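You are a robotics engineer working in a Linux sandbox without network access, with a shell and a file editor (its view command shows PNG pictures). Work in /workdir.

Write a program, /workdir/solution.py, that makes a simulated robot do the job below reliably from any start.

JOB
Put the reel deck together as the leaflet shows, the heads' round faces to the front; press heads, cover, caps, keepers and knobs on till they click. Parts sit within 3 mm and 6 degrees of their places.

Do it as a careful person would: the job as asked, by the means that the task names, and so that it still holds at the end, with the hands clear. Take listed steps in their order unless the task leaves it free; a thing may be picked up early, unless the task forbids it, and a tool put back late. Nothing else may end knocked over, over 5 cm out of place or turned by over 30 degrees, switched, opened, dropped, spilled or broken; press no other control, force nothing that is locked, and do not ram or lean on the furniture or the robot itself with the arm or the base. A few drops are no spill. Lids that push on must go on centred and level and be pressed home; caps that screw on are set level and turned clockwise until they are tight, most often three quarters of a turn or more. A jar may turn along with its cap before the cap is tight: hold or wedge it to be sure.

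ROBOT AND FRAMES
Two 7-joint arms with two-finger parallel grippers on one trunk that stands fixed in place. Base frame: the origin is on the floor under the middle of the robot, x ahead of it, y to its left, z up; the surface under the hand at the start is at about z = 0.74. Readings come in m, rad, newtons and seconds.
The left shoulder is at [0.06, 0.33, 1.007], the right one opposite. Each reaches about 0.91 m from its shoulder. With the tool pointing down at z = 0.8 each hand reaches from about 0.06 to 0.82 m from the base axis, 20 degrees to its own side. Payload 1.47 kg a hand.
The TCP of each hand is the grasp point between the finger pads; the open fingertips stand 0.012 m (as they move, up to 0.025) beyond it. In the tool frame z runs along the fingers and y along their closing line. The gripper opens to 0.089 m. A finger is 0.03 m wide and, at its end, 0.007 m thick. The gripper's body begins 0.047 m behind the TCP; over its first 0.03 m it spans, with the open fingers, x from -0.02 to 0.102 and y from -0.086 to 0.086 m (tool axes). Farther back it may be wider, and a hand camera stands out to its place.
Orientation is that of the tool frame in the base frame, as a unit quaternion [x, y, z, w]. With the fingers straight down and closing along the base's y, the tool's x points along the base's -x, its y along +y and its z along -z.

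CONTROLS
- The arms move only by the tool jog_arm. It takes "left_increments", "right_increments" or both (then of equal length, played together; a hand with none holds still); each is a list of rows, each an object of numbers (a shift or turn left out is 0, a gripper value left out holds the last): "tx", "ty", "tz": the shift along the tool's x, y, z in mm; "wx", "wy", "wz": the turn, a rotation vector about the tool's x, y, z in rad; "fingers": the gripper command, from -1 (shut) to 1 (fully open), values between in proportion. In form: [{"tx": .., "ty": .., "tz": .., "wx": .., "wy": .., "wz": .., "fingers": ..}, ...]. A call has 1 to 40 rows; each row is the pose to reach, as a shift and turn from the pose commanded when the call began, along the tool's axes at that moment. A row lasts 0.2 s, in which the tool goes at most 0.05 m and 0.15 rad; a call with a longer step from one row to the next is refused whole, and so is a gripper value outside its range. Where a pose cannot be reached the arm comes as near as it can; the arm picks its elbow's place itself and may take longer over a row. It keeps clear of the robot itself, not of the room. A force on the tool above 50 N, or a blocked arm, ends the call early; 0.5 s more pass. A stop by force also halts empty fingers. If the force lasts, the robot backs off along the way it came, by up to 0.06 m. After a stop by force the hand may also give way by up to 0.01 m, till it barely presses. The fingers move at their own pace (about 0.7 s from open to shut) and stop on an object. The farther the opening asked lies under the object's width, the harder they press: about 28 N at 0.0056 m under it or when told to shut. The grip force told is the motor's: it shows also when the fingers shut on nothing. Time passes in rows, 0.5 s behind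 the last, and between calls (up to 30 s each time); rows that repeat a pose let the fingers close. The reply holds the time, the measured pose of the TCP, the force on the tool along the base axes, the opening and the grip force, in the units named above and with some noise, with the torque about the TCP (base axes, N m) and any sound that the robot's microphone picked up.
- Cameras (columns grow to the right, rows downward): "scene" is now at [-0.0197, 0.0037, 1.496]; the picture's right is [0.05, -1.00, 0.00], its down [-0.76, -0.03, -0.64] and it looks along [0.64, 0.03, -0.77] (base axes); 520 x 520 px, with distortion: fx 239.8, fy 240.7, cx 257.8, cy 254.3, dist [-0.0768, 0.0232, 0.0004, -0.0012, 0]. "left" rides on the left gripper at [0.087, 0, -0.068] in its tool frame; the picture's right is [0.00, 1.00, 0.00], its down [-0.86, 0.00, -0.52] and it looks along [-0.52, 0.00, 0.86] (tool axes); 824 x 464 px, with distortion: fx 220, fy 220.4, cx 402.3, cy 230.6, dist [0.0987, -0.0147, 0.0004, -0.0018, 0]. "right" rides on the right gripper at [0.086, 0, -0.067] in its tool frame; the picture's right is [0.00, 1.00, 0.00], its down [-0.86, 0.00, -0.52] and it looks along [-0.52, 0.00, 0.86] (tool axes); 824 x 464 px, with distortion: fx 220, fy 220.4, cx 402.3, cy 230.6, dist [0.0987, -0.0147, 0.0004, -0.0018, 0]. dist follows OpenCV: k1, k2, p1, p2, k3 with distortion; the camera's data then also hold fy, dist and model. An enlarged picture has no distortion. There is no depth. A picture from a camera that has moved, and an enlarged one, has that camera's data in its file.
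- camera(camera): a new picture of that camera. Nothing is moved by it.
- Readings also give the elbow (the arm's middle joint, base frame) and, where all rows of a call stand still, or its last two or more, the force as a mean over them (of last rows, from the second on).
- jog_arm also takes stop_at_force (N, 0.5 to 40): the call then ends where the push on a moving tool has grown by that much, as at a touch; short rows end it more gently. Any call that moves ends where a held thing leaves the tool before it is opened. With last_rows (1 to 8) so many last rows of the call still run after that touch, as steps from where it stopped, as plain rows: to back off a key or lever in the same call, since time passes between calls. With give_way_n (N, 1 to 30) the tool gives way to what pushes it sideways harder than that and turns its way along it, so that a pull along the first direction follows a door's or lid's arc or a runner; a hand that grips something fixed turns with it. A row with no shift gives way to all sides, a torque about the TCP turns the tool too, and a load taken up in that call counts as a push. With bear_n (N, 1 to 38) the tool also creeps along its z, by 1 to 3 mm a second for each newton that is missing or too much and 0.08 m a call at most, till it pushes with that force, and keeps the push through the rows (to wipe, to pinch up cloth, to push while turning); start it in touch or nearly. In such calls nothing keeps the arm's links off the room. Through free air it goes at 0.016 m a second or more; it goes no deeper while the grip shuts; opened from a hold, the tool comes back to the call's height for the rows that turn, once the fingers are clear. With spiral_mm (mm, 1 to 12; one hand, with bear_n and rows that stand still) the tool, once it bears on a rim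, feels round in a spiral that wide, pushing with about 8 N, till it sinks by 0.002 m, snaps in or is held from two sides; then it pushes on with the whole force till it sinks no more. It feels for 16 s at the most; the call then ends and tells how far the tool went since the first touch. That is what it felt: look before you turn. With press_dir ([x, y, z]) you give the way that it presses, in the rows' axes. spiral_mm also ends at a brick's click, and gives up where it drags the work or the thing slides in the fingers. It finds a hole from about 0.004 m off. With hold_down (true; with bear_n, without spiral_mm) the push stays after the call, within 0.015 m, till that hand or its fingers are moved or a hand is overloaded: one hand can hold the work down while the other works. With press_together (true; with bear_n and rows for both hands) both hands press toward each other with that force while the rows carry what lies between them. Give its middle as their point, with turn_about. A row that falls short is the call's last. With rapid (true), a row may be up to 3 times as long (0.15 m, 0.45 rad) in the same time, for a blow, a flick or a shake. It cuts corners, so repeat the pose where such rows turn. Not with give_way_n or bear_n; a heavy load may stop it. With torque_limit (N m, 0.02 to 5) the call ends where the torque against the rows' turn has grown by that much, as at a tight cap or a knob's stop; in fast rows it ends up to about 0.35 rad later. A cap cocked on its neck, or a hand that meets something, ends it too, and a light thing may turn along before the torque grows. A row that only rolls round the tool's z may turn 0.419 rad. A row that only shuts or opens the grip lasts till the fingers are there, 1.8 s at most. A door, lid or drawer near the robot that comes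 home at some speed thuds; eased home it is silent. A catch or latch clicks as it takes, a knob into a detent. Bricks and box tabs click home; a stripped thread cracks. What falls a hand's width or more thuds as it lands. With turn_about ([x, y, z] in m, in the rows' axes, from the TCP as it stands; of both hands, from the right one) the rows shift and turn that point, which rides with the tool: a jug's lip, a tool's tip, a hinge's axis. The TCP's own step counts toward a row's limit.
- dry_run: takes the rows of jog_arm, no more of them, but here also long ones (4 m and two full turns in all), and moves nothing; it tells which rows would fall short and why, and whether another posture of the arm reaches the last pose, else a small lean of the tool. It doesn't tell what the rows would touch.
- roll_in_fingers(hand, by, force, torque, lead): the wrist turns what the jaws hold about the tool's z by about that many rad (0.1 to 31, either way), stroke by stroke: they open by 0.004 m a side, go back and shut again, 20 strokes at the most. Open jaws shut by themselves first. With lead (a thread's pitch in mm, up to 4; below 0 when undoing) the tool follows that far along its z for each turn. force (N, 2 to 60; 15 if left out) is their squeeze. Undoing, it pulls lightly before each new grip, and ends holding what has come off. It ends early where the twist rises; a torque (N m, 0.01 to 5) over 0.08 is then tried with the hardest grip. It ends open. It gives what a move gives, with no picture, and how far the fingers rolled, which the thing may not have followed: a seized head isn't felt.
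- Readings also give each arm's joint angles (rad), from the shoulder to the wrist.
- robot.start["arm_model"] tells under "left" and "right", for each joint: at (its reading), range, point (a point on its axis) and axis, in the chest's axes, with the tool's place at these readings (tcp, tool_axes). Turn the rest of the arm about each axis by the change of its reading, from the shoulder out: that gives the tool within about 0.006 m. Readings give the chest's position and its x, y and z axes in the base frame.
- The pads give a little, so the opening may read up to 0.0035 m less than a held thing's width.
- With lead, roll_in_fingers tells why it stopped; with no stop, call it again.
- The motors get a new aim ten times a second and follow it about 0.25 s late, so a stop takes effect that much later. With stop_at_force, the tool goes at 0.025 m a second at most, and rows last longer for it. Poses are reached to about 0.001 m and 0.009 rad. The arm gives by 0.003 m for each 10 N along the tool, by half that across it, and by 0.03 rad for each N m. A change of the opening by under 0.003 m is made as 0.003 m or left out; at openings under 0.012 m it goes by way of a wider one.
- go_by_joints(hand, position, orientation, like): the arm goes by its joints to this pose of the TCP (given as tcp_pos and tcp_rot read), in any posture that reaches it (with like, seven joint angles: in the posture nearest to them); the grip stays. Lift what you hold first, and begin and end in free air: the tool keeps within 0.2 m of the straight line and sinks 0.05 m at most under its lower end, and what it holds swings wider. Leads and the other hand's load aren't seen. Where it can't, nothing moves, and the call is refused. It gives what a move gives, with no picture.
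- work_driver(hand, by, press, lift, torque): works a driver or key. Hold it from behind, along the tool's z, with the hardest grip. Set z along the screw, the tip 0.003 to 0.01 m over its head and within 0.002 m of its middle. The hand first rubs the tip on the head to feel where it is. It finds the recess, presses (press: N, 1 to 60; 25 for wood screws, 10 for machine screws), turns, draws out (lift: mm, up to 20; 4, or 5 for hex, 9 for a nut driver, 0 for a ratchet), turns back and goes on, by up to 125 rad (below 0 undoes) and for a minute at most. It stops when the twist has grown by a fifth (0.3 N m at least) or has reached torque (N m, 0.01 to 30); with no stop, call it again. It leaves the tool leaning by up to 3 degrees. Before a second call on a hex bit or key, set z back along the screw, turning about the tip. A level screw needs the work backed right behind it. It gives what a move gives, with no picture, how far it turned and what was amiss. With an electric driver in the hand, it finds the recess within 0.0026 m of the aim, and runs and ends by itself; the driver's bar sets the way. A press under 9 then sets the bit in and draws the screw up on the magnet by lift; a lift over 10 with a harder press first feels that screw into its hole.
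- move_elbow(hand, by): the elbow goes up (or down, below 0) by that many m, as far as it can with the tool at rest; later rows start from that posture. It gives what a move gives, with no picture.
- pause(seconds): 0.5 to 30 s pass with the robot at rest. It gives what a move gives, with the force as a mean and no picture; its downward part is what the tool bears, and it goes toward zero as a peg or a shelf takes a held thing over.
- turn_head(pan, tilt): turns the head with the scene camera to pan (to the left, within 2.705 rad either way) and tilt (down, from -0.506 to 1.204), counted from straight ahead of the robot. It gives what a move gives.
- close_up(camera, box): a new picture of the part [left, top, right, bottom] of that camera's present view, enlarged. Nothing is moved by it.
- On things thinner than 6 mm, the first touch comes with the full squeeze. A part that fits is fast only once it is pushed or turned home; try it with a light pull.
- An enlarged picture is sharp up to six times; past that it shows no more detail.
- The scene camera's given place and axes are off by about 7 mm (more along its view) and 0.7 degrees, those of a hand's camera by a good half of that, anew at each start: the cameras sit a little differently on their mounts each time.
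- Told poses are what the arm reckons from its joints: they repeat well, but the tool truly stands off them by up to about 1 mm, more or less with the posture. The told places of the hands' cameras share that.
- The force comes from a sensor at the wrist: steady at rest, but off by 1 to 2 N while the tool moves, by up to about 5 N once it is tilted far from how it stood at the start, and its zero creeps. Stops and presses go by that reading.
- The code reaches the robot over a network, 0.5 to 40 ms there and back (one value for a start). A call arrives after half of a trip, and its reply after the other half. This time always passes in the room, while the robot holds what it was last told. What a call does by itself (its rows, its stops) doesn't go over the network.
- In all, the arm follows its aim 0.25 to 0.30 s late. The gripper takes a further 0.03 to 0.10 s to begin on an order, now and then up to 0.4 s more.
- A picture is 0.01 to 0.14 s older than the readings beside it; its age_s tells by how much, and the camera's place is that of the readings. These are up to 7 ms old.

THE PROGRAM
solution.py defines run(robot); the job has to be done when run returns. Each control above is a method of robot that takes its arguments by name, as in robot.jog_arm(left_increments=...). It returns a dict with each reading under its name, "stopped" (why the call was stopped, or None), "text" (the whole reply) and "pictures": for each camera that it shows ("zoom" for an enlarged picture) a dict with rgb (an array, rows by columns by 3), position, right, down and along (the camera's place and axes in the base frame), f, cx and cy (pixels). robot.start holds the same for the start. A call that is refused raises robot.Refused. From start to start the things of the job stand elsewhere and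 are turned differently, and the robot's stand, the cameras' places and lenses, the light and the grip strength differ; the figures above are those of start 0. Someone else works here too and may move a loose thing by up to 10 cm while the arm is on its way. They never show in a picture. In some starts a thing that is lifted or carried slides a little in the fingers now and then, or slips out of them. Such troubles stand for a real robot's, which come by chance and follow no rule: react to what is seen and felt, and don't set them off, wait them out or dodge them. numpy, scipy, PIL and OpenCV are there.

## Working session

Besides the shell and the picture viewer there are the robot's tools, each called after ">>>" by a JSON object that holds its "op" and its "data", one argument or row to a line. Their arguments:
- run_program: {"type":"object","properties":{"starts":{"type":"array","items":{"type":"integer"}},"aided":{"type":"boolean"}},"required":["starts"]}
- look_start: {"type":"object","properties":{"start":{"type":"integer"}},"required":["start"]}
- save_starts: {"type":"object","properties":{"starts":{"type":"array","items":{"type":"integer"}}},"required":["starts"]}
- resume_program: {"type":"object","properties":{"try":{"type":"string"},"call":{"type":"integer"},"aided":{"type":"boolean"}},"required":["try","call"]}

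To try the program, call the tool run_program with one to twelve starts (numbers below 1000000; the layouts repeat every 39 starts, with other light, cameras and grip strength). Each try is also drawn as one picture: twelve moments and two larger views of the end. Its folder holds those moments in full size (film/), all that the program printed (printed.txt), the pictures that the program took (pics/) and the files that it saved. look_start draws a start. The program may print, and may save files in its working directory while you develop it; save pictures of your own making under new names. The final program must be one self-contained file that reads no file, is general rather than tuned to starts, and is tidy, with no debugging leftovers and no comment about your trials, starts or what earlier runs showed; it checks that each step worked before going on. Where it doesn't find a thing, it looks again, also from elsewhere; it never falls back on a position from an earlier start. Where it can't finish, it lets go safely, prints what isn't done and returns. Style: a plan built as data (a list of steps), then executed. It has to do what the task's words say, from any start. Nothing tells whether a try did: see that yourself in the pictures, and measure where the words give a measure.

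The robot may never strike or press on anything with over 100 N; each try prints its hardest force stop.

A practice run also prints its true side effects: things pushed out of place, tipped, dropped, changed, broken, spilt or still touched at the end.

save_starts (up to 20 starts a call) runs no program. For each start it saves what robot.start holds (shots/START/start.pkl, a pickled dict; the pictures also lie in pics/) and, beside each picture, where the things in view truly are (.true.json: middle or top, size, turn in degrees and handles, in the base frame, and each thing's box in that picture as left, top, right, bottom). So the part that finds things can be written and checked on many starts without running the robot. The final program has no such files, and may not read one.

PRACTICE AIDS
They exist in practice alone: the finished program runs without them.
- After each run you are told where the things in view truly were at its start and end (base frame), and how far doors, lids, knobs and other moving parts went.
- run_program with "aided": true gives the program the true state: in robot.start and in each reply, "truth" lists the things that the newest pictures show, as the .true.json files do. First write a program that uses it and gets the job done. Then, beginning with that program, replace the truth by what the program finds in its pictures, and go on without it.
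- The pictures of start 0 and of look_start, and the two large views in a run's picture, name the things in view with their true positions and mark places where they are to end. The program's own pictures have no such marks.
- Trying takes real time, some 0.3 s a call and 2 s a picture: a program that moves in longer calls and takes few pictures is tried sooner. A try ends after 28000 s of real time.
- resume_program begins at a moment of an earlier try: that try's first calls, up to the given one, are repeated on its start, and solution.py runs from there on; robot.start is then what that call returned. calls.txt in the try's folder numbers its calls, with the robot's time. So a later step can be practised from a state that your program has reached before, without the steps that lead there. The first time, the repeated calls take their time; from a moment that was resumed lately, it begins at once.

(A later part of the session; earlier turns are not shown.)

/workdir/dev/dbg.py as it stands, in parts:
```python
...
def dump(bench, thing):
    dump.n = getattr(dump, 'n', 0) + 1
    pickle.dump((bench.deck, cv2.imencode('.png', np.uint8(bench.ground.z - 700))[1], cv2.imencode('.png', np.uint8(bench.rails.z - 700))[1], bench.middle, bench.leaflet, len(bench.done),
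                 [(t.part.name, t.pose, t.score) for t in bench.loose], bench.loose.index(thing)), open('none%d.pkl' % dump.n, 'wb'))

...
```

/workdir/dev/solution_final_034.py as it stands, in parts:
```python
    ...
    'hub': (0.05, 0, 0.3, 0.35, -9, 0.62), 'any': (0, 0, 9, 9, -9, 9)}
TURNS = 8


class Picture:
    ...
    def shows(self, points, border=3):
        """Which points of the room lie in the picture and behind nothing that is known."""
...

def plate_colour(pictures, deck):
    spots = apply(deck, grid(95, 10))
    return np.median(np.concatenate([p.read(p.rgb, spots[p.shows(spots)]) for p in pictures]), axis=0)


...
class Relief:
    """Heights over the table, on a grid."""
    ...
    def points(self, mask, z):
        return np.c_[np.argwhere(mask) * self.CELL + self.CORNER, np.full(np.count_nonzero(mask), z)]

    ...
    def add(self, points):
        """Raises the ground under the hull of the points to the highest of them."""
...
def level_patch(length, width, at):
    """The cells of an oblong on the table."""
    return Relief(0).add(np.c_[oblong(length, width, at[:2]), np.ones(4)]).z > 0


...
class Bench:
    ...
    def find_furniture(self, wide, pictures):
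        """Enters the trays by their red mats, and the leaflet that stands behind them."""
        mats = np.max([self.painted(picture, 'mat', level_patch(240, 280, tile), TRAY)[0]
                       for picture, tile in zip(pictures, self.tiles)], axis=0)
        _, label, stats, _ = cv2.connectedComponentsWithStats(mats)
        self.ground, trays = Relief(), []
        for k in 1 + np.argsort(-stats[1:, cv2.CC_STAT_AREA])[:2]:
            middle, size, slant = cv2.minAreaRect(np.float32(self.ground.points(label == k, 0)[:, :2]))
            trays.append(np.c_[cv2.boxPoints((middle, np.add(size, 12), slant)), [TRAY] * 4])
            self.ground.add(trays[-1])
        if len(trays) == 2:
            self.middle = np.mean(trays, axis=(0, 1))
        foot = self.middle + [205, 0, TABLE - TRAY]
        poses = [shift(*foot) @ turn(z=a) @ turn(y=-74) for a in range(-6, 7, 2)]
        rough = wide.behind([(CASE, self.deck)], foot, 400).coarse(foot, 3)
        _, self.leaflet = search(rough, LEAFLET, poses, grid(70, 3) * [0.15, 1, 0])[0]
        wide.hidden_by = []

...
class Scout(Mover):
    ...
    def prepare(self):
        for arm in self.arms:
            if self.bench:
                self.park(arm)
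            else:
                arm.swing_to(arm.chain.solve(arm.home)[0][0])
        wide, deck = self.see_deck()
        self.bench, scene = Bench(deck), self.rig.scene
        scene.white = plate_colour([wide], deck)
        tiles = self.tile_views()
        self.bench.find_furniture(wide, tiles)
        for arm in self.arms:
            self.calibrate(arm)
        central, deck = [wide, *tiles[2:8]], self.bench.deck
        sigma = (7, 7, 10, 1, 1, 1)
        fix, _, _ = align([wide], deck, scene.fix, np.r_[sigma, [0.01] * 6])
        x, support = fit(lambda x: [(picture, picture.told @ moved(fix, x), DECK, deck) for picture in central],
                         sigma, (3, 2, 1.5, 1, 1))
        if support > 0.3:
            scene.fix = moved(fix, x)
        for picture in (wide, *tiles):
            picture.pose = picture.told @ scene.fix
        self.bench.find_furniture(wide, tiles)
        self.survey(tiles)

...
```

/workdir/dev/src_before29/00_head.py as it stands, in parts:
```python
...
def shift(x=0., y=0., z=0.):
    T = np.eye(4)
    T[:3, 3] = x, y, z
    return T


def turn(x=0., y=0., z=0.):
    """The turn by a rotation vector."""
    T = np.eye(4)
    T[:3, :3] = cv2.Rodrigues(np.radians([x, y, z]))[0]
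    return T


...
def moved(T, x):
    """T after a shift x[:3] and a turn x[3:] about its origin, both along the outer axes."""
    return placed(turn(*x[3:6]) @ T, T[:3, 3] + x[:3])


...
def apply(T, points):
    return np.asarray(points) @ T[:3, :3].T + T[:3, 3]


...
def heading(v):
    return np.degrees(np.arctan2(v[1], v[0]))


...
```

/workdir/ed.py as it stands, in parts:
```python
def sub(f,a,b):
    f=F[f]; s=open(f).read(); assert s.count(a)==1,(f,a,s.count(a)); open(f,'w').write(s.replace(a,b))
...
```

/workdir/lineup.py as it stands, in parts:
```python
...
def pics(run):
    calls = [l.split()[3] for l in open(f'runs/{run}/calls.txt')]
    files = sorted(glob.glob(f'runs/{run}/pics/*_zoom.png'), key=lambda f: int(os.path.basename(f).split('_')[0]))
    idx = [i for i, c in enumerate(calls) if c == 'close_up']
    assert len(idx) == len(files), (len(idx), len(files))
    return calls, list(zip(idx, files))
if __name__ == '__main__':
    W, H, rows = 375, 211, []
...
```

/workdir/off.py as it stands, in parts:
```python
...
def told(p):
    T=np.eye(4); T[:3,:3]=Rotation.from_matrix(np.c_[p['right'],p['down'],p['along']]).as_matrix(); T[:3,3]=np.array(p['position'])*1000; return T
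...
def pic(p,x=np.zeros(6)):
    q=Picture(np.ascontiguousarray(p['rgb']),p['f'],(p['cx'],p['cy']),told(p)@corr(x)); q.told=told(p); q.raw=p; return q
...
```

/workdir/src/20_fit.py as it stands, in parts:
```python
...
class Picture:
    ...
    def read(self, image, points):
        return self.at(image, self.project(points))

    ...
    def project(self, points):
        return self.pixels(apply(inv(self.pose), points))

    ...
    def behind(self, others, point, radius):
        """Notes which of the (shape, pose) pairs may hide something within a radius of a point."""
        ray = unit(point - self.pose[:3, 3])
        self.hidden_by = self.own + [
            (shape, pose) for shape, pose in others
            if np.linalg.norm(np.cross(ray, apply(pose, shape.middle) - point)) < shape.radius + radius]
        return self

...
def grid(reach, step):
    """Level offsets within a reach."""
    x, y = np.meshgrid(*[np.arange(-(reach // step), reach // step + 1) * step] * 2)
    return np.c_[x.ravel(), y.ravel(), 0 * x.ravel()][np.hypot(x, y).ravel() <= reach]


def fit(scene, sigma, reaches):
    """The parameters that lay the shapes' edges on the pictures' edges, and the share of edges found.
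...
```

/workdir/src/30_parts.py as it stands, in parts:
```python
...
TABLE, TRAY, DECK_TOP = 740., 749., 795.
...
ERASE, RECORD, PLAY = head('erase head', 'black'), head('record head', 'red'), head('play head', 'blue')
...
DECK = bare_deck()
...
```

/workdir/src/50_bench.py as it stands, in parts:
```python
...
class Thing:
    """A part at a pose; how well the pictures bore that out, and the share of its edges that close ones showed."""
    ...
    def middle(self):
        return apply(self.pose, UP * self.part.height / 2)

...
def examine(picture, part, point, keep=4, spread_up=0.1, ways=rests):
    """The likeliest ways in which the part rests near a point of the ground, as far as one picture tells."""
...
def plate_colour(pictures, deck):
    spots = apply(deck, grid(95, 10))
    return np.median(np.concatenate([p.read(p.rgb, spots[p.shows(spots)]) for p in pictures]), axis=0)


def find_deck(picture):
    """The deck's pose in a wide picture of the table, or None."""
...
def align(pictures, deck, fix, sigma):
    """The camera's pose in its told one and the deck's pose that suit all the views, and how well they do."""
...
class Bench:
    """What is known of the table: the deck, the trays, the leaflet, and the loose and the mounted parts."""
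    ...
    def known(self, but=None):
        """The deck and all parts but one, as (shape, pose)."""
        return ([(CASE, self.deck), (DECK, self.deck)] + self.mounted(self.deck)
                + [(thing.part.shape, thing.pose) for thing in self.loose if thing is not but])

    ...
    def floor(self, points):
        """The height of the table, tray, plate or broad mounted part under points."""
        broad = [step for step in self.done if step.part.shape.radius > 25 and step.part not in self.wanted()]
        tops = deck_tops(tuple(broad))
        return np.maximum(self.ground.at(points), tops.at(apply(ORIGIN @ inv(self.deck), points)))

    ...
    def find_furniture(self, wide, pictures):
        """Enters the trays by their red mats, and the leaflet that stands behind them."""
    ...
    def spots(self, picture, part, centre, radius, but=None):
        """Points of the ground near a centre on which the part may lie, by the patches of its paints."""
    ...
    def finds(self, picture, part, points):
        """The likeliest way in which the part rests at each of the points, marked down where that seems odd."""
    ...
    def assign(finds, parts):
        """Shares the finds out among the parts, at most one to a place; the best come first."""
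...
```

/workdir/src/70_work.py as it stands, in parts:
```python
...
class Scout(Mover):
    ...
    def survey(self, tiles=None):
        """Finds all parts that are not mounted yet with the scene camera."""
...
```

View /workdir/v/b.png

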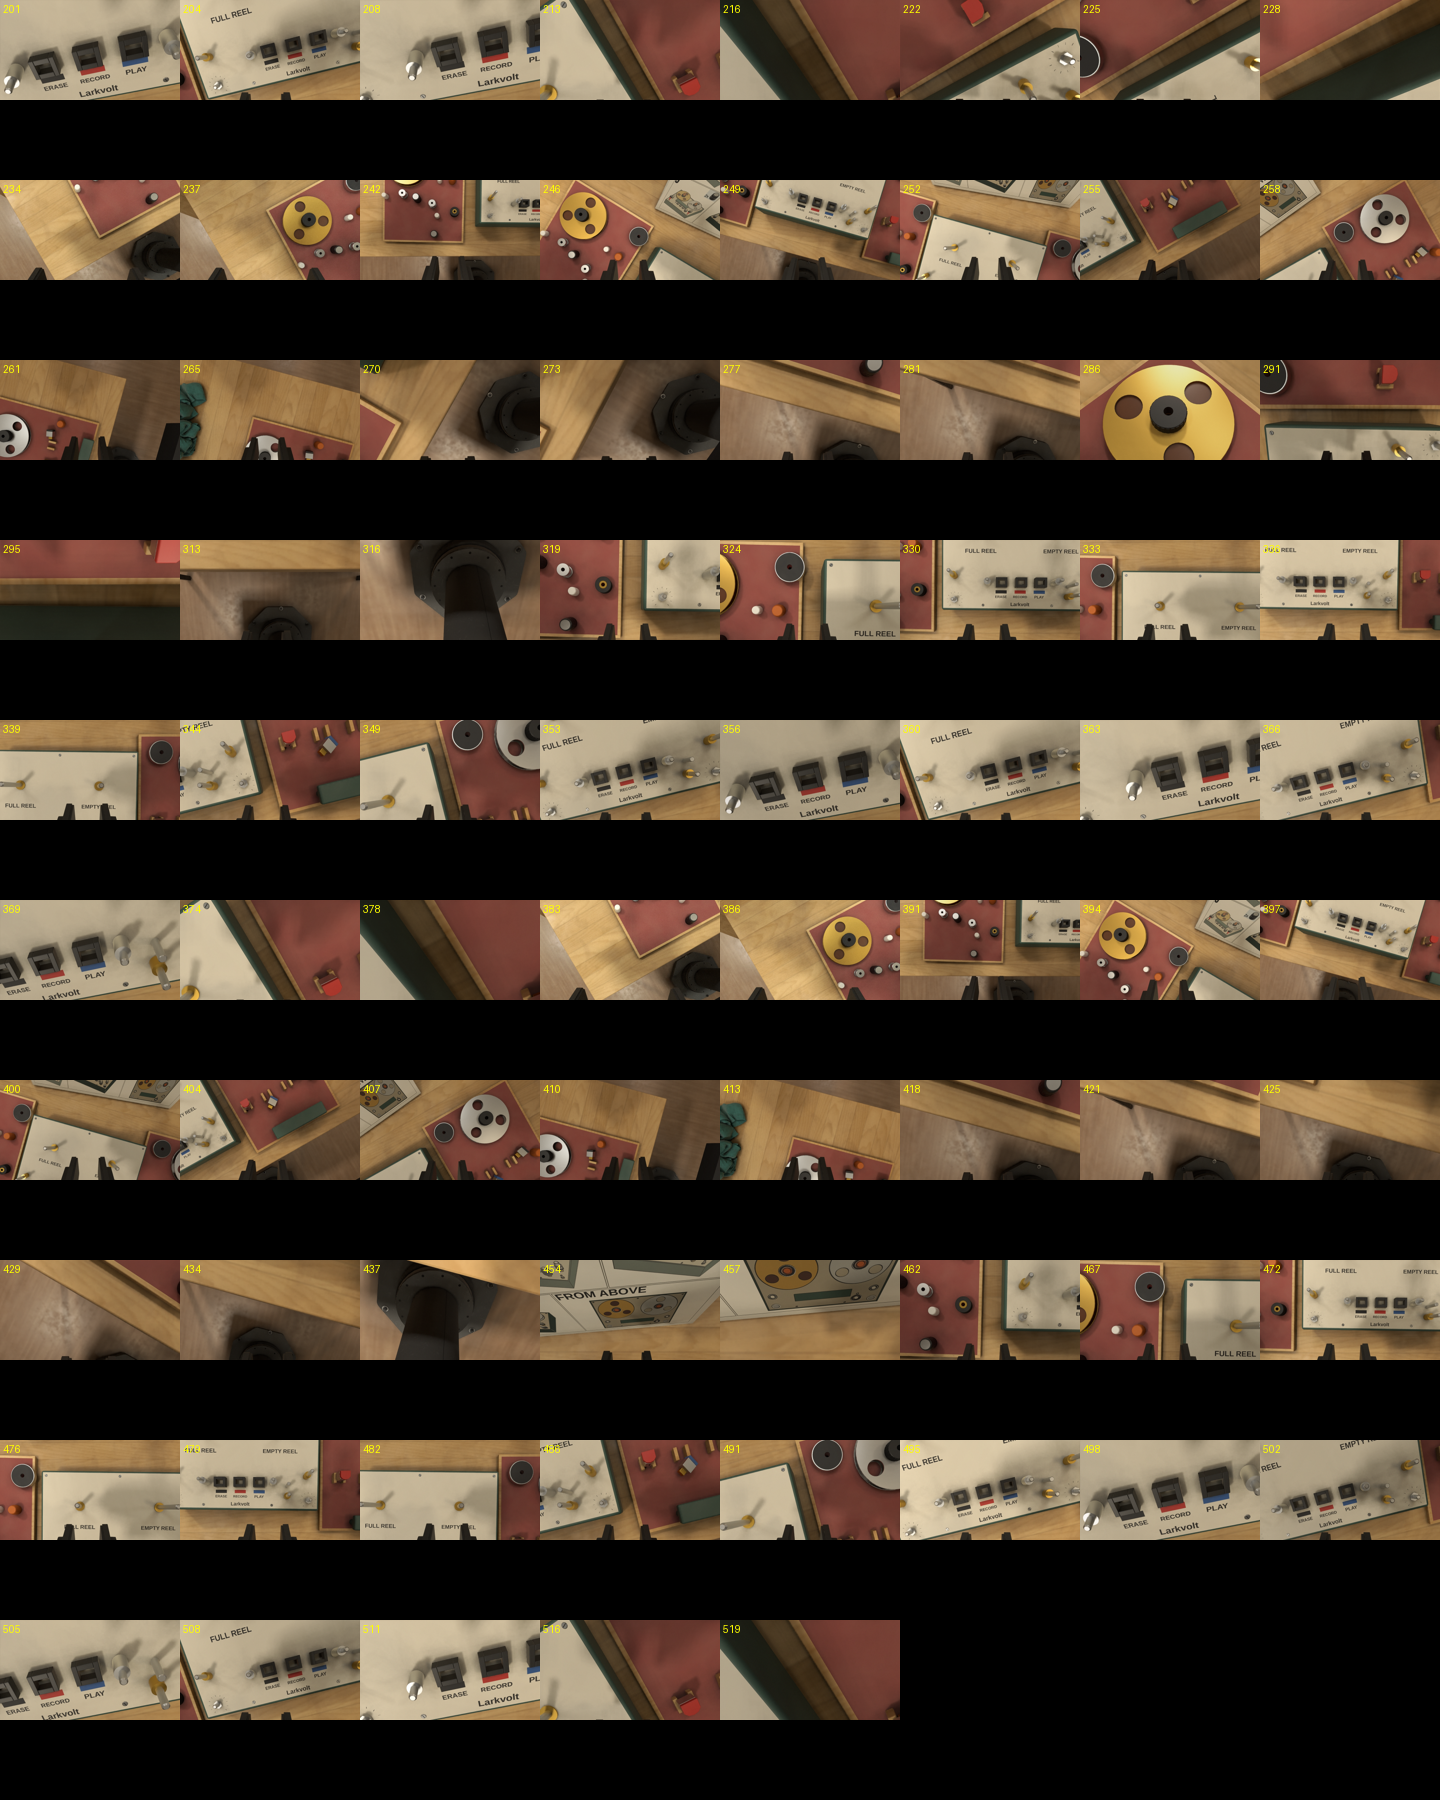

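```bash
cd /workdir; cat > t51.py <<'E'
exec(open('off.py').read())
import time, types
def log(*a): pass
def load(run, nmax=60):
    fs=sorted(glob.glob(f'runs/{run}/pics/*_zoom.png'),key=lambda f:int(f.split('/')[-1].split('_')[0]))
    P={}
    for f in fs:
        n=int(f.split('/')[-1].split('_')[0])
        if n>nmax: break
        p=json.load(open(f[:-3]+'json')); p['rgb']=cv2.imread(f)[:,:,::-1]; q=pic(p); q.camera=types.SimpleNamespace(name='x'); P[n]=q
    return P
def prep(run):
    P=load(run); L=list(P.values()); wide,tiles=L[0],L[1:11]
    deck=find_deck(wide); B=Bench(deck); white=plate_colour([wide],deck)
    for t in tiles: t.white=np.float32(white)
    B.find_furniture(wide,tiles)
    cams={}
    for side,ps in (('left',L[11:16]),('right',L[16:21])):
        w=plate_colour(ps,B.deck)
        for p in ps: p.white=np.float32(w)
        d=shift(*B.deck[:2,3],DECK_TOP)@turn(z=heading(B.deck[:,0]))
        fix,d,sup=align(ps,d,np.eye(4),np.r_[np.repeat([6,1],3),20,20,.02,.03,.03,2]); B.deck=d; cams[side]=(fix,w)
    deck=B.deck; sigma=(7,7,10,1,1,1)
    fix,_,_=align([wide],deck,np.eye(4),np.r_[sigma,[0.01]*6])
    x,support=fit(lambda x:[(p,p.told@moved(fix,x),DECK,deck) for p in [wide,*tiles[2:8]]],sigma,(3,2,1.5,1,1))
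    cams['scene']=(moved(fix,x),white)
    for p in (wide,*tiles): p.pose=p.told@cams['scene'][0]
    B.find_furniture(wide,tiles)
    return B,tiles,cams
if __name__=='__main__':
    t=time.time(); B,tiles,cams=prep('036_start37'); print(time.time()-t,B.deck[:3,3],B.middle,{k:v[1] for k,v in cams.items()})
    B.survey(tiles); print(time.time()-t)
    for t in B.loose: print(t.part.name,round(t.score,2),int(t.tilt),t.middle.round())
    pickle.dump((B.deck,B.ground.z,B.middle,B.leaflet,B.tiles,[(t.part.name,t.pose,t.score) for t in B.loose],cams),open('v/b37.pkl','wb'))
    true=np.array([539,-326,749.])
    for k in (6,7,8,9):
        p=tiles[k]; sp=B.spots(p,ERASE,B.tiles[k],230); print(k,'spots',sp.round().tolist())
        p.behind(B.known(),true,20)
        print('   at truth',[(round(f.score,2),int(f.tilt),f.middle.round().tolist()) for f in examine(p,ERASE,true,3)])
E
python t51.py
```

```text
21.719361305236816 [568.82  34.19 795.  ] [549.7  328.15 749.  ] {'left': array([183., 174., 147.]), 'right': array([192., 176., 146.]), 'scene': array([255., 255., 254.])}
78.29038524627686
reel platter 0.9 0 [ 694. -183.  746.]
reel platter 0.76 176 [680. 238. 755.]
head cover 0.49 0 [ 436. -274.  751.]
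guide roller 0.82 1 [565. 410. 756.]
guide roller 0.82 0 [533. 320. 756.]
pinch roller 0.79 1 [507. 251. 756.]
black knob 0.79 0 [439. 314. 758.]
black knob 0.77 1 [550. 367. 758.]
reel keeper 0.71 4 [606. 258. 758.]
roller cap 0.56 142 [809. -81. 749.]
roller cap 0.62 29 [496. 305. 758.]
roller cap 0.58 29 [607. 297. 758.]
record head 0.5 2 [ 539. -178.  754.]
play head 0.49 86 [ 511. -237.  750.]
erase head 0.49 5 [826. -85. 754.]
6 spots [[615.0, -256.0, 740.0], [418.0, -265.0, 740.0], [419.0, -236.0, 740.0]]
   at truth [(np.float64(0.6), 90, [540.0, -326.0, 758.0]), (np.float64(0.47), 90, [540.0, -326.0, 758.0]), (np.float64(0.44), 90, [542.0, -325.0, 758.0])]
7 spots [[685.0, -195.0, 740.0], [692.0, -168.0, 740.0], [616.0, -252.0, 740.0], [825.0, -157.0, 740.0], [650.0, -234.0, 740.0], [712.0, -271.0, 740.0], [698.0, -248.0, 740.0], [799.0, -78.0, 740.0], [520.0, -175.0, 740.0]]
   at truth [(np.float64(0.41), 92, [540.0, -326.0, 757.0]), (np.float64(0.36), 88, [540.0, -327.0, 758.0]), (np.float64(0.35), 86, [541.0, -326.0, 759.0])]
8 spots []
   at truth [(np.float64(0.56), 90, [540.0, -326.0, 758.0]), (np.float64(0.43), 89, [541.0, -325.0, 758.0]), (np.float64(0.41), 90, [539.0, -324.0, 759.0])]
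9 spots [[712.0, -271.0, 740.0], [609.0, -265.0, 740.0]]
   at truth [(np.float64(0.6), 90, [540.0, -326.0, 758.0]), (np.float64(0.47), 90, [537.0, -325.0, 759.0]), (np.float64(0.44), 89, [541.0, -326.0, 758.0])]
```

```bash
cd /workdir; cat > t52.py <<'E'
import sys
exec(open('t51.py').read().split("if __name__")[0])
runs=sorted({r.split('_')[1]:r for r in sorted(os_ for os_ in [p.split('/')[-1] for p in glob.glob('runs/0[1-3]*_start*')]) if len(glob.glob(f'runs/{r}/pics/*_zoom.png'))>21 and int(r[:3])>=17 and open(f'runs/{r}/calls.txt').read().split('\n')[2].endswith('close_up')}.values())
runs=runs[int(sys.argv[1])::2]; out={}
for run in runs:
    try:
        P=load(run,16); L=list(P.values()); wide,tiles=L[0],L[1:11]
        deck=find_deck(wide); B=Bench(deck); white=plate_colour([wide],deck)
        for t in tiles: t.white=np.float32(white)
        B.find_furniture(wide,tiles)
        mats=[]
        for side in (1,-1):
            pts=grid(70,5)+[deck[0,3]-30,deck[1,3]+side*300,TRAY]
            mats.append(np.median(wide.read(wide.rgb,pts),axis=0))
        spots=apply(deck,grid(95,10)); clip=(wide.read(wide.rgb,spots).max(1)>250).mean()
        out[run]=deck
        m=np.mean(mats,0)
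        print(run,'white',white,'clip %.2f'%clip,'mats',*mats,'ratio',m/white,'middle-deck',(B.middle-deck[:3,3])[:2].round(),'area',int((B.ground.z>TABLE).sum()*2.25/100),flush=True)
    except Exception as e: print(run,'ERR',e)
pickle.dump(out,open(f'v/decks{sys.argv[1]}.pkl','wb'))
E
(OMP_NUM_THREADS=1 timeout 250 python t52.py 0 > o1.txt 2>&1 &  OMP_NUM_THREADS=1 timeout 250 python t52.py 1 > o2.txt 2>&1; wait); sort o1.txt o2.txt
```

```text
017_start4 white [206. 187. 158.] clip 0.00 mats [140.  78.  66.] [132.  70.  58.] ratio [0.66 0.4  0.39] middle-deck [ -2. -10.] area 1570
017_start9 white [255. 222. 183.] clip 0.73 mats [171.  88.  72.] [178.  89.  72.] ratio [0.68 0.4  0.39] middle-deck [-32.  -6.] area 1659
018_start12 white [210. 190. 158.] clip 0.01 mats [151.  81.  69.] [131.  70.  57.] ratio [0.67 0.4  0.4 ] middle-deck [-23.  14.] area 1668
018_start2 white [228. 220. 187.] clip 0.01 mats [167.  97.  85.] [153.  88.  74.] ratio [0.7  0.42 0.43] middle-deck [-51.   4.] area 1675
018_start23 white [201. 194. 165.] clip 0.00 mats [143.  82.  71.] [127.  73.  62.] ratio [0.67 0.4  0.4 ] middle-deck [-34.  -0.] area 1644
019_start1 white [251. 238. 205.] clip 0.51 mats [168.  99.  86.] [161.  92.  79.] ratio [0.66 0.4  0.4 ] middle-deck [-39.  -8.] area 1662
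019_start13 white [222. 204. 170.] clip 0.00 mats [161.  89.  77.] [145.  79.  66.] ratio [0.69 0.41 0.42] middle-deck [-38.   1.] area 1674
019_start15 white [225. 210. 175.] clip 0.01 mats [164.  92.  78.] [146.  81.  68.] ratio [0.69 0.41 0.42] middle-deck [-46.  -3.] area 1650
019_start20 white [210. 207. 185.] clip 0.00 mats [149.  88.  81.] [133.  79.  72.] ratio [0.67 0.4  0.41] middle-deck [-41.   6.] area 1700
021_start41 white [255. 255. 220.] clip 0.80 mats [207. 118.  99.] [185. 105.  87.] ratio [0.77 0.44 0.42] middle-deck [-51.   5.] area 1658
023_start40 ERR list index out of range
025_start59 ERR list index out of range
026_start42 white [199. 193. 169.] clip 0.00 mats [143.  83.  74.] [124.  71.  62.] ratio [0.67 0.4  0.4 ] middle-deck [-33.  15.] area 1665
026_start48 white [171. 158. 136.] clip 0.00 mats [105.  59.  53.] [107.  58.  50.] ratio [0.62 0.37 0.38] middle-deck [-32.  -9.] area 1663
026_start56 white [189. 174. 151.] clip 0.00 mats [141.  77.  69.] [122.  66.  57.] ratio [0.7  0.41 0.42] middle-deck [-56.  -1.] area 1612
026_start61 white [233. 222. 188.] clip 0.03 mats [159.  91.  79.] [154.  87.  73.] ratio [0.67 0.4  0.4 ] middle-deck [-44.  -3.] area 1630
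030_start44 white [221. 212. 184.] clip 0.00 mats [165.  93.  81.] [149.  84.  72.] ratio [0.71 0.42 0.42] middle-deck [-46.  -9.] area 1674
030_start46 white [206. 190. 166.] clip 0.00 mats [150.  82.  74.] [127.  70.  61.] ratio [0.67 0.4  0.41] middle-deck [-25.  -6.] area 1681
030_start50 white [215. 205. 179.] clip 0.00 mats [156.  88.  79.] [137.  76.  67.] ratio [0.68 0.4  0.41] middle-deck [-27.  -6.] area 1653
030_start58 white [195. 187. 160.] clip 0.00 mats [143.  81.  70.] [123.  71.  61.] ratio [0.68 0.41 0.41] middle-deck [-54.  13.] area 1648
031_start39 white [234. 218. 182.] clip 0.00 mats [152.  87.  72.] [152.  84.  70.] ratio [0.65 0.39 0.39] middle-deck [-29. -13.] area 1640
031_start53 white [210. 200. 170.] clip 0.00 mats [125.  73.  63.] [126.  72.  62.] ratio [0.6  0.36 0.37] middle-deck [-22.   0.] area 1633
031_start64 white [221. 212. 187.] clip 0.00 mats [133.  76.  68.] [142.  81.  72.] ratio [0.62 0.37 0.37] middle-deck [-23.   1.] area 1538
033_start43 white [203. 189. 165.] clip 0.00 mats [134.  76.  68.] [131.  72.  62.] ratio [0.65 0.39 0.39] middle-deck [ 4. -6.] area 1659
033_start47 white [210. 193. 170.] clip 0.00 mats [138.  77.  71.] [136.  74.  65.] ratio [0.65 0.39 0.4 ] middle-deck [-26. -13.] area 1653
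033_start60 white [253. 239. 217.] clip 0.62 mats [193. 110. 103.] [180. 101.  90.] ratio [0.74 0.44 0.44] middle-deck [-48.   6.] area 1714
033_start62 white [182. 162. 135.] clip 0.00 mats [130.  68.  57.] [113.  59.  49.] ratio [0.67 0.39 0.39] middle-deck [-35.  -2.] area 1629
034_start26 white [198. 191. 164.] clip 0.00 mats [140.  81.  72.] [131.  74.  64.] ratio [0.68 0.41 0.41] middle-deck [-40.   0.] area 1686
034_start27 white [254. 245. 213.] clip 0.70 mats [192. 111.  97.] [164.  97.  82.] ratio [0.7  0.42 0.42] middle-deck [  5. -12.] area 1710
034_start28 white [235. 223. 191.] clip 0.03 mats [169.  97.  85.] [147.  84.  72.] ratio [0.67 0.41 0.41] middle-deck [-32.  -1.] area 1637
034_start29 white [230. 223. 194.] clip 0.01 mats [167.  99.  88.] [145.  84.  73.] ratio [0.68 0.41 0.41] middle-deck [-29.   0.] area 1678
035_start30 white [208. 190. 166.] clip 0.00 mats [133.  73.  66.] [130.  72.  63.] ratio [0.63 0.38 0.39] middle-deck [-48.   6.] area 1663
035_start31 white [211. 201. 170.] clip 0.00 mats [150.  86.  74.] [122.  75.  63.] ratio [0.64 0.4  0.4 ] middle-deck [6. 9.] area 1652
035_start32 white [254. 247. 205.] clip 0.75 mats [190. 109.  92.] [169.  94.  78.] ratio [0.71 0.41 0.41] middle-deck [6. 5.] area 1648
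035_start33 white [185. 180. 155.] clip 0.00 mats [137.  80.  72.] [108.  64.  55.] ratio [0.66 0.4  0.41] middle-deck [-28.  -6.] area 1688
036_start34 white [227. 219. 186.] clip 0.02 mats [157.  91.  78.] [156.  89.  74.] ratio [0.69 0.41 0.41] middle-deck [-44.   1.] area 1680
036_start35 white [223. 212. 181.] clip 0.01 mats [136.  78.  67.] [148.  84.  70.] ratio [0.64 0.38 0.38] middle-deck [-39.   1.] area 1703
036_start36 white [209. 198. 171.] clip 0.00 mats [146.  83.  75.] [140.  78.  68.] ratio [0.68 0.41 0.42] middle-deck [-48. -17.] area 1689
036_start37 white [255. 255. 254.] clip 0.89 mats [207. 121. 106.] [219. 125. 106.] ratio [0.84 0.48 0.42] middle-deck [-51. 358.] area 823
```

```bash
cd /workdir; cp -r src dev/src_before37
cat > e33.py <<'E'
exec(open('ed.py').read())
sub(50, '''def plate_colour(pictures, deck):
    spots = apply(deck, grid(95, 10))
    return np.median(np.concatenate([p.read(p.rgb, spots[p.shows(spots)]) for p in pictures]), axis=0)
''', '''def usual_colour(pictures, spots):
    return np.median(np.concatenate([p.read(p.rgb, spots[p.shows(spots)]) for p in pictures]), axis=0)


def plate_colour(pictures, deck):
    return usual_colour(pictures, apply(deck, grid(95, 10)))


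def wide_plate_colour(picture, deck):
    """The plate's colour in a wide picture; where that is overexposed, reckoned from the mats beside the deck."""
    plate = plate_colour([picture], deck)
    mats = [grid(70, 5) + (deck[0, 3] - 30, deck[1, 3] + side, TRAY) for side in (300, -300)]
    return np.where(plate > 250, np.maximum(plate, usual_colour([picture], np.concatenate(mats)) / MAT_SHADE), plate)
''')
sub(50, '''        _, label, stats, _ = cv2.connectedComponentsWithStats(mats)
        self.ground, trays = Relief(), []
        for k in 1 + np.argsort(-stats[1:, cv2.CC_STAT_AREA])[:2]:
            middle, size, slant = cv2.minAreaRect(np.float32(self.ground.points(label == k, 0)[:, :2]))
            trays.append(np.c_[cv2.boxPoints((middle, np.add(size, 12), slant)), [TRAY] * 4])
            self.ground.add(trays[-1])
        if len(trays) == 2:
            self.middle = np.mean(trays, axis=(0, 1))
''', '''        self.ground, trays = Relief(), []
        for side in (360, -360):
            beside = level_patch(600, 500, self.deck[:3, 3] + (0, side, 0))
            count, label, stats, _ = cv2.connectedComponentsWithStats(mats * beside)
            if count > 1:
                cells = self.ground.points(label == 1 + stats[1:, cv2.CC_STAT_AREA].argmax(), 0)
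                middle, size, slant = cv2.minAreaRect(np.float32(cells[:, :2]))
                trays.append(np.c_[cv2.boxPoints((middle, np.add(size, 12), slant)), [TRAY] * 4])
                self.ground.add(trays[-1])
        if len(trays) == 2 and np.linalg.norm(np.mean(trays, axis=(0, 1)) - self.middle) < 70:
            self.middle = np.mean(trays, axis=(0, 1))
''')
sub(20, "TURNS = 8\n", "MAT_SHADE = np.array([0.67, 0.4, 0.4])\nTURNS = 8\n")
sub(70, "scene.white = plate_colour([wide], deck)", "scene.white = wide_plate_colour(wide, deck)")
E
cat ed.py; python e33.py; sed -i 's/white=plate_colour(\[wide\],deck)/white=wide_plate_colour(wide,deck)/' t51.py t52.py; python t51.py
```

```text
def sub(f,a,b):
    f=F[f]; s=open(f).read(); assert s.count(a)==1,(f,a,s.count(a)); open(f,'w').write(s.replace(a,b))
def cut(f,a,b,new):
    f=F[f]; s=open(f).read(); assert s.count(a)==1,(f,a,s.count(a)); i=s.index(a); j=s.index(b,i); open(f,'w').write(s[:i]+new+s[j:])
import glob
F={int(p.split('/')[-1][:2]):p for p in glob.glob('/workdir/src/[0-9]*.py')}
26.28476357460022 [568.82  34.19 795.  ] [572.22  41.46 749.  ] {'left': array([183., 174., 147.]), 'right': array([192., 176., 146.]), 'scene': array([317.91, 310.  , 265.  ])}
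89.11853957176208
reel platter 0.9 0 [ 685. -180.  755.]
empty reel 0.79 0 [ 663. -289.  760.]
reel platter 0.77 1 [681. 238. 755.]
head cover 0.76 0 [ 430. -271.  760.]
full reel 0.6 0 [655. 396. 760.]
pinch roller 0.84 1 [507. 251. 756.]
reel keeper 0.83 4 [ 520. -363.  758.]
guide roller 0.83 0 [533. 320. 756.]
guide roller 0.82 1 [565. 410. 756.]
roller cap 0.78 0 [497. 306. 755.]
black knob 0.78 2 [550. 367. 758.]
black knob 0.77 0 [439. 314. 758.]
roller cap 0.76 2 [608. 297. 755.]
reel keeper 0.7 4 [606. 258. 758.]
erase head 0.65 90 [ 540. -326.  758.]
roller cap 0.61 0 [560. 467. 755.]
play head 0.59 89 [ 504. -235.  758.]
record head 0.51 0 [ 533. -176.  763.]
6 spots [[516.0, -173.0, 749.0], [415.0, -207.0, 749.0], [413.0, -266.0, 749.0], [603.0, -312.0, 749.0], [607.0, -251.0, 749.0], [569.0, -124.0, 740.0], [546.0, -124.0, 740.0], [520.0, -304.0, 749.0], [476.0, -128.0, 740.0], [510.0, -125.0, 740.0]]
   at truth [(np.float64(0.53), 90, [538.0, -325.0, 759.0]), (np.float64(0.52), 89, [537.0, -326.0, 759.0]), (np.float64(0.5), 90, [540.0, -324.0, 759.0])]
7 spots [[676.0, -194.0, 749.0], [683.0, -165.0, 749.0], [514.0, -174.0, 749.0], [605.0, -317.0, 749.0], [640.0, -230.0, 749.0], [609.0, -246.0, 749.0], [708.0, -276.0, 749.0], [707.0, -301.0, 749.0], [675.0, -336.0, 749.0], [634.0, -337.0, 749.0], [520.0, -303.0, 749.0], [573.0, -126.0, 740.0], [868.0, -306.0, 740.0], [554.0, -127.0, 740.0], [500.0, -127.0, 740.0]]
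   at truth [(np.float64(0.45), 91, [538.0, -324.0, 759.0]), (np.float64(0.37), 91, [537.0, -324.0, 759.0]), (np.float64(0.35), 90, [539.0, -324.0, 759.0])]
8 spots [[414.0, -262.0, 749.0], [603.0, -312.0, 749.0], [637.0, -338.0, 749.0]]
   at truth [(np.float64(0.52), 90, [538.0, -325.0, 759.0]), (np.float64(0.51), 90, [539.0, -324.0, 759.0]), (np.float64(0.5), 90, [537.0, -326.0, 759.0])]
9 spots [[638.0, -338.0, 749.0], [605.0, -317.0, 749.0], [710.0, -288.0, 749.0], [869.0, -305.0, 740.0], [521.0, -303.0, 749.0]]
   at truth [(np.float64(0.53), 90, [538.0, -325.0, 759.0]), (np.float64(0.51), 90, [537.0, -326.0, 759.0]), (np.float64(0.5), 89, [537.0, -325.0, 759.0])]
```

```bash
cd /workdir; cat > t53.py <<'E'
import sys
exec(open('t51.py').read().split("if __name__")[0])
decks={**pickle.load(open('v/decks0.pkl','rb')),**pickle.load(open('v/decks1.pkl','rb'))}
for run,deck in sorted(decks.items())[int(sys.argv[1])::2]:
    L=list(load(run,60).values()); wide,tiles=L[0],L[1:11]; B=Bench(deck); white=wide_plate_colour(wide,deck)
    wide.white=np.float32(plate_colour([wide],deck))
    for t in tiles: t.white=np.float32(white)
    B.find_furniture(wide,tiles)
    print(run,white.round(),(B.middle-deck[:3,3])[:2].round(),int((B.ground.z>TABLE).sum()*2.25/100),'hands',plate_colour(L[11:16],deck),plate_colour(L[16:21],deck),flush=True)
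E
cat > t54.py <<'E'
import sys
exec(open('t51.py').read().split("if __name__")[0])
load0=load
for arg in sys.argv[1:]:
    run,gain=arg.split(':'); gain=float(gain)
    def load(run,nmax=60):
        P=load0(run,nmax)
        for n in list(P)[:11]:
            p=dict(P[n].raw); p['rgb']=np.clip(p['rgb']*gain,0,255).astype(np.uint8); P[n]=pic(p); P[n].camera=types.SimpleNamespace(name='x')
        return P
    B,tiles,cams=prep(run); B.survey(tiles)
    print(arg,cams['scene'][1].round(),(B.middle-B.deck[:3,3])[:2].round(),len(B.loose),'\n    ',' '.join('%s %.2f %s'%(t.part.name.replace(' ','_')[:11],t.score,t.middle[:2].round().astype(int).tolist()) for t in B.loose),flush=True)
E
export OMP_NUM_THREADS=1; (timeout 400 sh -c 'python t53.py 0; python t54.py 036_start37:1.15 034_start27:1 021_start41:1' > o1.txt 2>&1 &  timeout 400 sh -c 'python t53.py 1; python t54.py 035_start32:1 033_start60:1 035_start32:1.3' > o2.txt 2>&1; wait); cat o1.txt o2.txt
```

```text
017_start4 [206. 187. 158.] [ -2. -10.] 1570 hands [185. 170. 143.] [174. 159. 132.]
018_start12 [210. 190. 158.] [-23.  14.] 1668 hands [179. 166. 138.] [196. 182. 151.]
018_start23 [201. 194. 165.] [-34.  -0.] 1644 hands [165. 154. 129.] [195. 172. 143.]
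019_start13 [222. 204. 170.] [-38.   1.] 1674 hands [191. 176. 144.] [180. 177. 157.]
019_start20 [210. 207. 185.] [-41.   6.] 1700 hands [202. 186. 160.] [195. 190. 172.]
026_start42 [199. 193. 169.] [-33.  15.] 1665 hands [156. 137. 112.] [182. 166. 139.]
026_start56 [189. 174. 151.] [-56.  -1.] 1612 hands [182. 165. 140.] [181. 171. 148.]
030_start44 [221. 212. 184.] [-46.  -9.] 1674 hands [223. 205. 168.] [219. 208. 176.]
030_start50 [215. 205. 179.] [-27.  -6.] 1653 hands [173. 167. 147.] [254. 239. 203.]
031_start39 [234. 218. 182.] [-29. -13.] 1640 hands [218. 211. 178.] [234. 220. 182.]
031_start64 [221. 212. 187.] [-23.   1.] 1538 hands [234. 217. 186.] [214. 201. 175.]
033_start47 [210. 193. 170.] [-26. -13.] 1653 hands [174. 165. 146.] [176. 166. 146.]
033_start62 [182. 162. 135.] [-35.  -2.] 1629 hands [161. 147. 122.] [169. 157. 134.]
034_start27 [267. 245. 213.] [  4. -12.] 1706 hands [219. 201. 167.] [227. 215. 179.]
034_start29 [230. 223. 194.] [-29.   0.] 1678 hands [189. 178. 149.] [188. 181. 155.]
035_start31 [211. 201. 170.] [6. 9.] 1652 hands [166. 163. 140.] [201. 190. 164.]
035_start33 [185. 180. 155.] [-28.  -6.] 1688 hands [154. 143. 115.] [186. 178. 155.]
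036_start35 [223. 212. 181.] [-39.   1.] 1703 hands [226. 210. 180.] [217. 213. 181.]
036_start37 [318. 310. 265.] [2. 9.] 1662 hands [183. 174. 147.] [191. 175. 146.]
036_start37:1.15 [364. 355. 302.] [4. 7.] 17 
     reel_platte 0.87 [685, -180] empty_reel 0.78 [663, -289] head_cover 0.76 [430, -271] reel_platte 0.76 [681, 238] full_reel 0.59 [655, 396] pinch_rolle 0.84 [507, 251] guide_rolle 0.82 [533, 319] guide_rolle 0.81 [565, 409] roller_cap 0.77 [497, 305] black_knob 0.77 [550, 367] black_knob 0.76 [439, 314] reel_keeper 0.75 [519, -363] roller_cap 0.71 [608, 297] reel_keeper 0.68 [606, 257] erase_head 0.64 [540, -326] play_head 0.58 [504, -235] roller_cap 0.53 [560, 466]
034_start27:1 [267. 245. 213.] [  5. -11.] 18 
     reel_platte 0.89 [770, -166] reel_platte 0.89 [785, 279] empty_reel 0.78 [744, -328] full_reel 0.73 [788, 409] head_cover 0.63 [544, -274] guide_rolle 0.88 [571, 332] roller_cap 0.87 [590, 288] guide_rolle 0.86 [637, 393] roller_cap 0.86 [695, 286] reel_keeper 0.83 [690, -158] roller_cap 0.83 [673, 255] reel_keeper 0.82 [630, 338] black_knob 0.81 [626, 290] black_knob 0.81 [672, 481] pinch_rolle 0.80 [555, 274] play_head 0.67 [629, -244] record_head 0.57 [631, -184] erase_head 0.52 [536, 269]
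021_start41:1 [290. 288. 220.] [-50.   4.] 18 
     reel_platte 0.89 [751, -250] reel_platte 0.89 [753, 184] empty_reel 0.79 [738, -420] full_reel 0.74 [740, 357] head_cover 0.62 [555, -399] pinch_rolle 0.87 [607, 262] reel_keeper 0.84 [690, -281] guide_rolle 0.84 [558, 315] reel_keeper 0.83 [610, 363] roller_cap 0.82 [657, 171] roller_cap 0.81 [649, 279] roller_cap 0.81 [569, 355] black_knob 0.80 [551, 272] guide_rolle 0.78 [622, 149] erase_head 0.67 [617, -459] play_head 0.66 [618, -344] black_knob 0.62 [531, 435] record_head 0.50 [620, -284]
017_start9 [260. 222. 183.] [-32.  -6.] 1659 hands [204. 187. 161.] [245. 216. 178.]
018_start2 [228. 220. 187.] [-51.   4.] 1675 hands [170. 162. 136.] [197. 186. 154.]
019_start1 [251. 238. 205.] [-39.  -8.] 1662 hands [219. 209. 180.] [231. 217. 186.]
019_start15 [225. 210. 175.] [-46.  -3.] 1650 hands [173. 164. 140.] [211. 191. 161.]
021_start41 [290. 288. 220.] [-51.   5.] 1674 hands [169. 169. 145.] [194. 174. 141.]
026_start48 [171. 158. 136.] [-32.  -9.] 1663 hands [161. 149. 126.] [206. 177. 146.]
026_start61 [233. 222. 188.] [-44.  -3.] 1630 hands [204. 181. 149.] [221. 203. 169.]
030_start46 [206. 190. 166.] [-25.  -6.] 1681 hands [149. 137. 117.] [194. 179. 157.]
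030_start58 [195. 187. 160.] [-54.  13.] 1648 hands [187. 182. 159.] [228. 212. 178.]
031_start53 [210. 200. 170.] [-22.   0.] 1633 hands [180. 155. 124.] [180. 171. 148.]
033_start43 [203. 189. 165.] [ 4. -6.] 1659 hands [191. 179. 159.] [191. 178. 159.]
033_start60 [278. 239. 217.] [-48.   6.] 1705 hands [221. 193. 162.] [204. 195. 171.]
034_start26 [198. 191. 164.] [-40.   0.] 1686 hands [195. 182. 154.] [178. 163. 139.]
034_start28 [235. 223. 191.] [-32.  -1.] 1637 hands [190. 171. 143.] [192. 177. 151.]
035_start30 [208. 190. 166.] [-48.   6.] 1663 hands [173. 168. 150.] [200. 201. 180.]
035_start32 [263. 247. 205.] [6. 5.] 1648 hands [214. 189. 152.] [219. 211. 175.]
036_start34 [227. 219. 186.] [-44.   1.] 1680 hands [205. 195. 161.] [226. 209. 174.]
036_start36 [209. 198. 171.] [-48. -17.] 1689 hands [162. 155. 136.] [183. 170. 145.]
035_start32:1 [263. 247. 205.] [8. 5.] 18 
     reel_platte 0.90 [755, -286] reel_platte 0.88 [836, 266] empty_reel 0.79 [698, -416] full_reel 0.75 [701, 314] head_cover 0.66 [471, -295] guide_rolle 0.87 [503, 298] roller_cap 0.86 [545, 221] pinch_rolle 0.86 [486, 220] roller_cap 0.86 [566, 253] guide_rolle 0.85 [596, 208] reel_keeper 0.84 [656, -294] black_knob 0.81 [548, 309] reel_keeper 0.80 [586, 139] erase_head 0.73 [597, -426] roller_cap 0.71 [581, 404] record_head 0.70 [596, -305] play_head 0.68 [579, -336] black_knob 0.57 [522, 441]
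033_start60:1 [278. 239. 217.] [-47.   8.] 18 
     reel_platte 0.90 [777, -277] reel_platte 0.88 [751, 157] empty_reel 0.77 [742, -404] full_reel 0.64 [785, 348] head_cover 0.63 [588, -490] roller_cap 0.87 [616, 266] roller_cap 0.87 [593, 379] guide_rolle 0.87 [644, 181] roller_cap 0.86 [684, 170] pinch_rolle 0.84 [564, 222] black_knob 0.83 [656, 269] reel_keeper 0.80 [530, -251] black_knob 0.79 [547, 401] reel_keeper 0.77 [558, 307] erase_head 0.75 [622, -401] guide_rolle 0.74 [659, 402] play_head 0.67 [634, -359] record_head 0.57 [607, -281]
035_start32:1.3 [340. 328. 272.] [8. 5.] 18 
     reel_platte 0.90 [755, -286] reel_platte 0.87 [836, 266] empty_reel 0.78 [697, -416] full_reel 0.73 [701, 314] head_cover 0.65 [471, -295] guide_rolle 0.85 [503, 298] pinch_rolle 0.84 [486, 220] guide_rolle 0.84 [596, 208] black_knob 0.79 [548, 309] roller_cap 0.79 [545, 221] reel_keeper 0.78 [656, -294] roller_cap 0.76 [566, 253] erase_head 0.73 [597, -426] play_head 0.70 [580, -336] reel_keeper 0.69 [586, 139] black_knob 0.58 [522, 441] record_head 0.64 [597, -305] roller_cap 0.61 [581, 404]
```

```bash
cd /workdir; cat > t55.py <<'E'
exec(open('t51.py').read().split("if __name__")[0])
B,tiles,cams=prep('034_start27'); true=np.array([620,-356,749.])
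ims=[]
for white in ((254,245,213),(267,245,213)):
    for k in (6,7,8,9):
        p=pic(tiles[k].raw); p.pose=tiles[k].pose; p.white=np.float32(white)
        sp=B.spots(p,ERASE,B.tiles[k],230); far=np.linalg.norm(sp[:,None,:2]-B.tiles[:,:2],axis=2); sp=sp[far[:,k]<far.min(1)+20]
        near=[(i,s) for i,s in enumerate(sp) if np.linalg.norm(s-true)<30]
        print(white,k,len(sp),[(i,s.round().tolist(),[(round(float(f.score),2),int(f.tilt)) for f in examine(p.behind(B.known(),s,20),ERASE,s,3)[:1]]) for i,s in near],'truth',[(round(float(f.score),2),int(f.tilt)) for f in examine(p.behind(B.known(),true,20),ERASE,true,3)[:1]],flush=True)
p=tiles[6]; u=p.project(true).astype(int); cv2.imwrite('v/a.png',cv2.resize(p.rgb[max(0,u[1]-90):u[1]+70,max(0,u[0]-160):u[0]+80,::-1],None,fx=3,fy=3))
E
cat > t56.py <<'E'
exec(open('t51.py').read().split("if __name__")[0])
deck,ground,middle,leaflet,tl,loose,cams=pickle.load(open('v/b37.pkl','rb'))
B=Bench(deck); B.ground.z,B.middle,B.leaflet,B.tiles=ground,middle,leaflet,tl
P=load('036_start37',270)
for part in (ERASE,RECORD,PLAY):
    B.loose=[Thing(BY[n],T,s) for n,T,s in loose if n!=part.name]; finds=[]
    for n,c in zip((234,237,242,246,249,252,255,258,261,265),B.tiles):
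        p=P[n]; fix,w=cams['left' if n<=252 else 'right']; p.pose=p.told@fix; p.white=np.float32(w); c=np.r_[c[:2],B.floor(c)]
        finds+=B.finds(p,part,B.spots(p,part,c,160)[:8])
    print(part.name,[(round(float(t.score),2),int(t.tilt),t.middle.round().tolist()) for t in B.assign(finds,[part]*4)],flush=True)
E
export OMP_NUM_THREADS=1; (timeout 200 python t55.py > o1.txt 2>&1 &  timeout 200 python t56.py > o2.txt 2>&1; wait); cat o1.txt o2.txt
```

```text
(254, 245, 213) 6 5 [] truth [(0.72, 89)]
(254, 245, 213) 7 6 [] truth []
(254, 245, 213) 8 6 [(0, [607.0, -355.0, 749.0], [(0.5, 89)])] truth [(0.71, 89)]
(254, 245, 213) 9 5 [] truth [(0.73, 89)]
(267, 245, 213) 6 4 [] truth [(0.74, 89)]
(267, 245, 213) 7 7 [] truth []
(267, 245, 213) 8 6 [(0, [608.0, -353.0, 749.0], [(0.5, 92)])] truth [(0.74, 89)]
(267, 245, 213) 9 5 [] truth [(0.74, 89)]
erase head [(0.79, 5, [394.0, -348.0, 754.0]), (0.77, 4, [624.0, 191.0, 754.0]), (0.73, 90, [542.0, -325.0, 759.0]), (0.69, 2, [469.0, -329.0, 763.0])]
record head [(0.74, 0, [532.0, -175.0, 763.0])]
play head [(0.74, 92, [505.0, -235.0, 757.0]), (0.4, 89, [550.0, 474.0, 759.0])]
```

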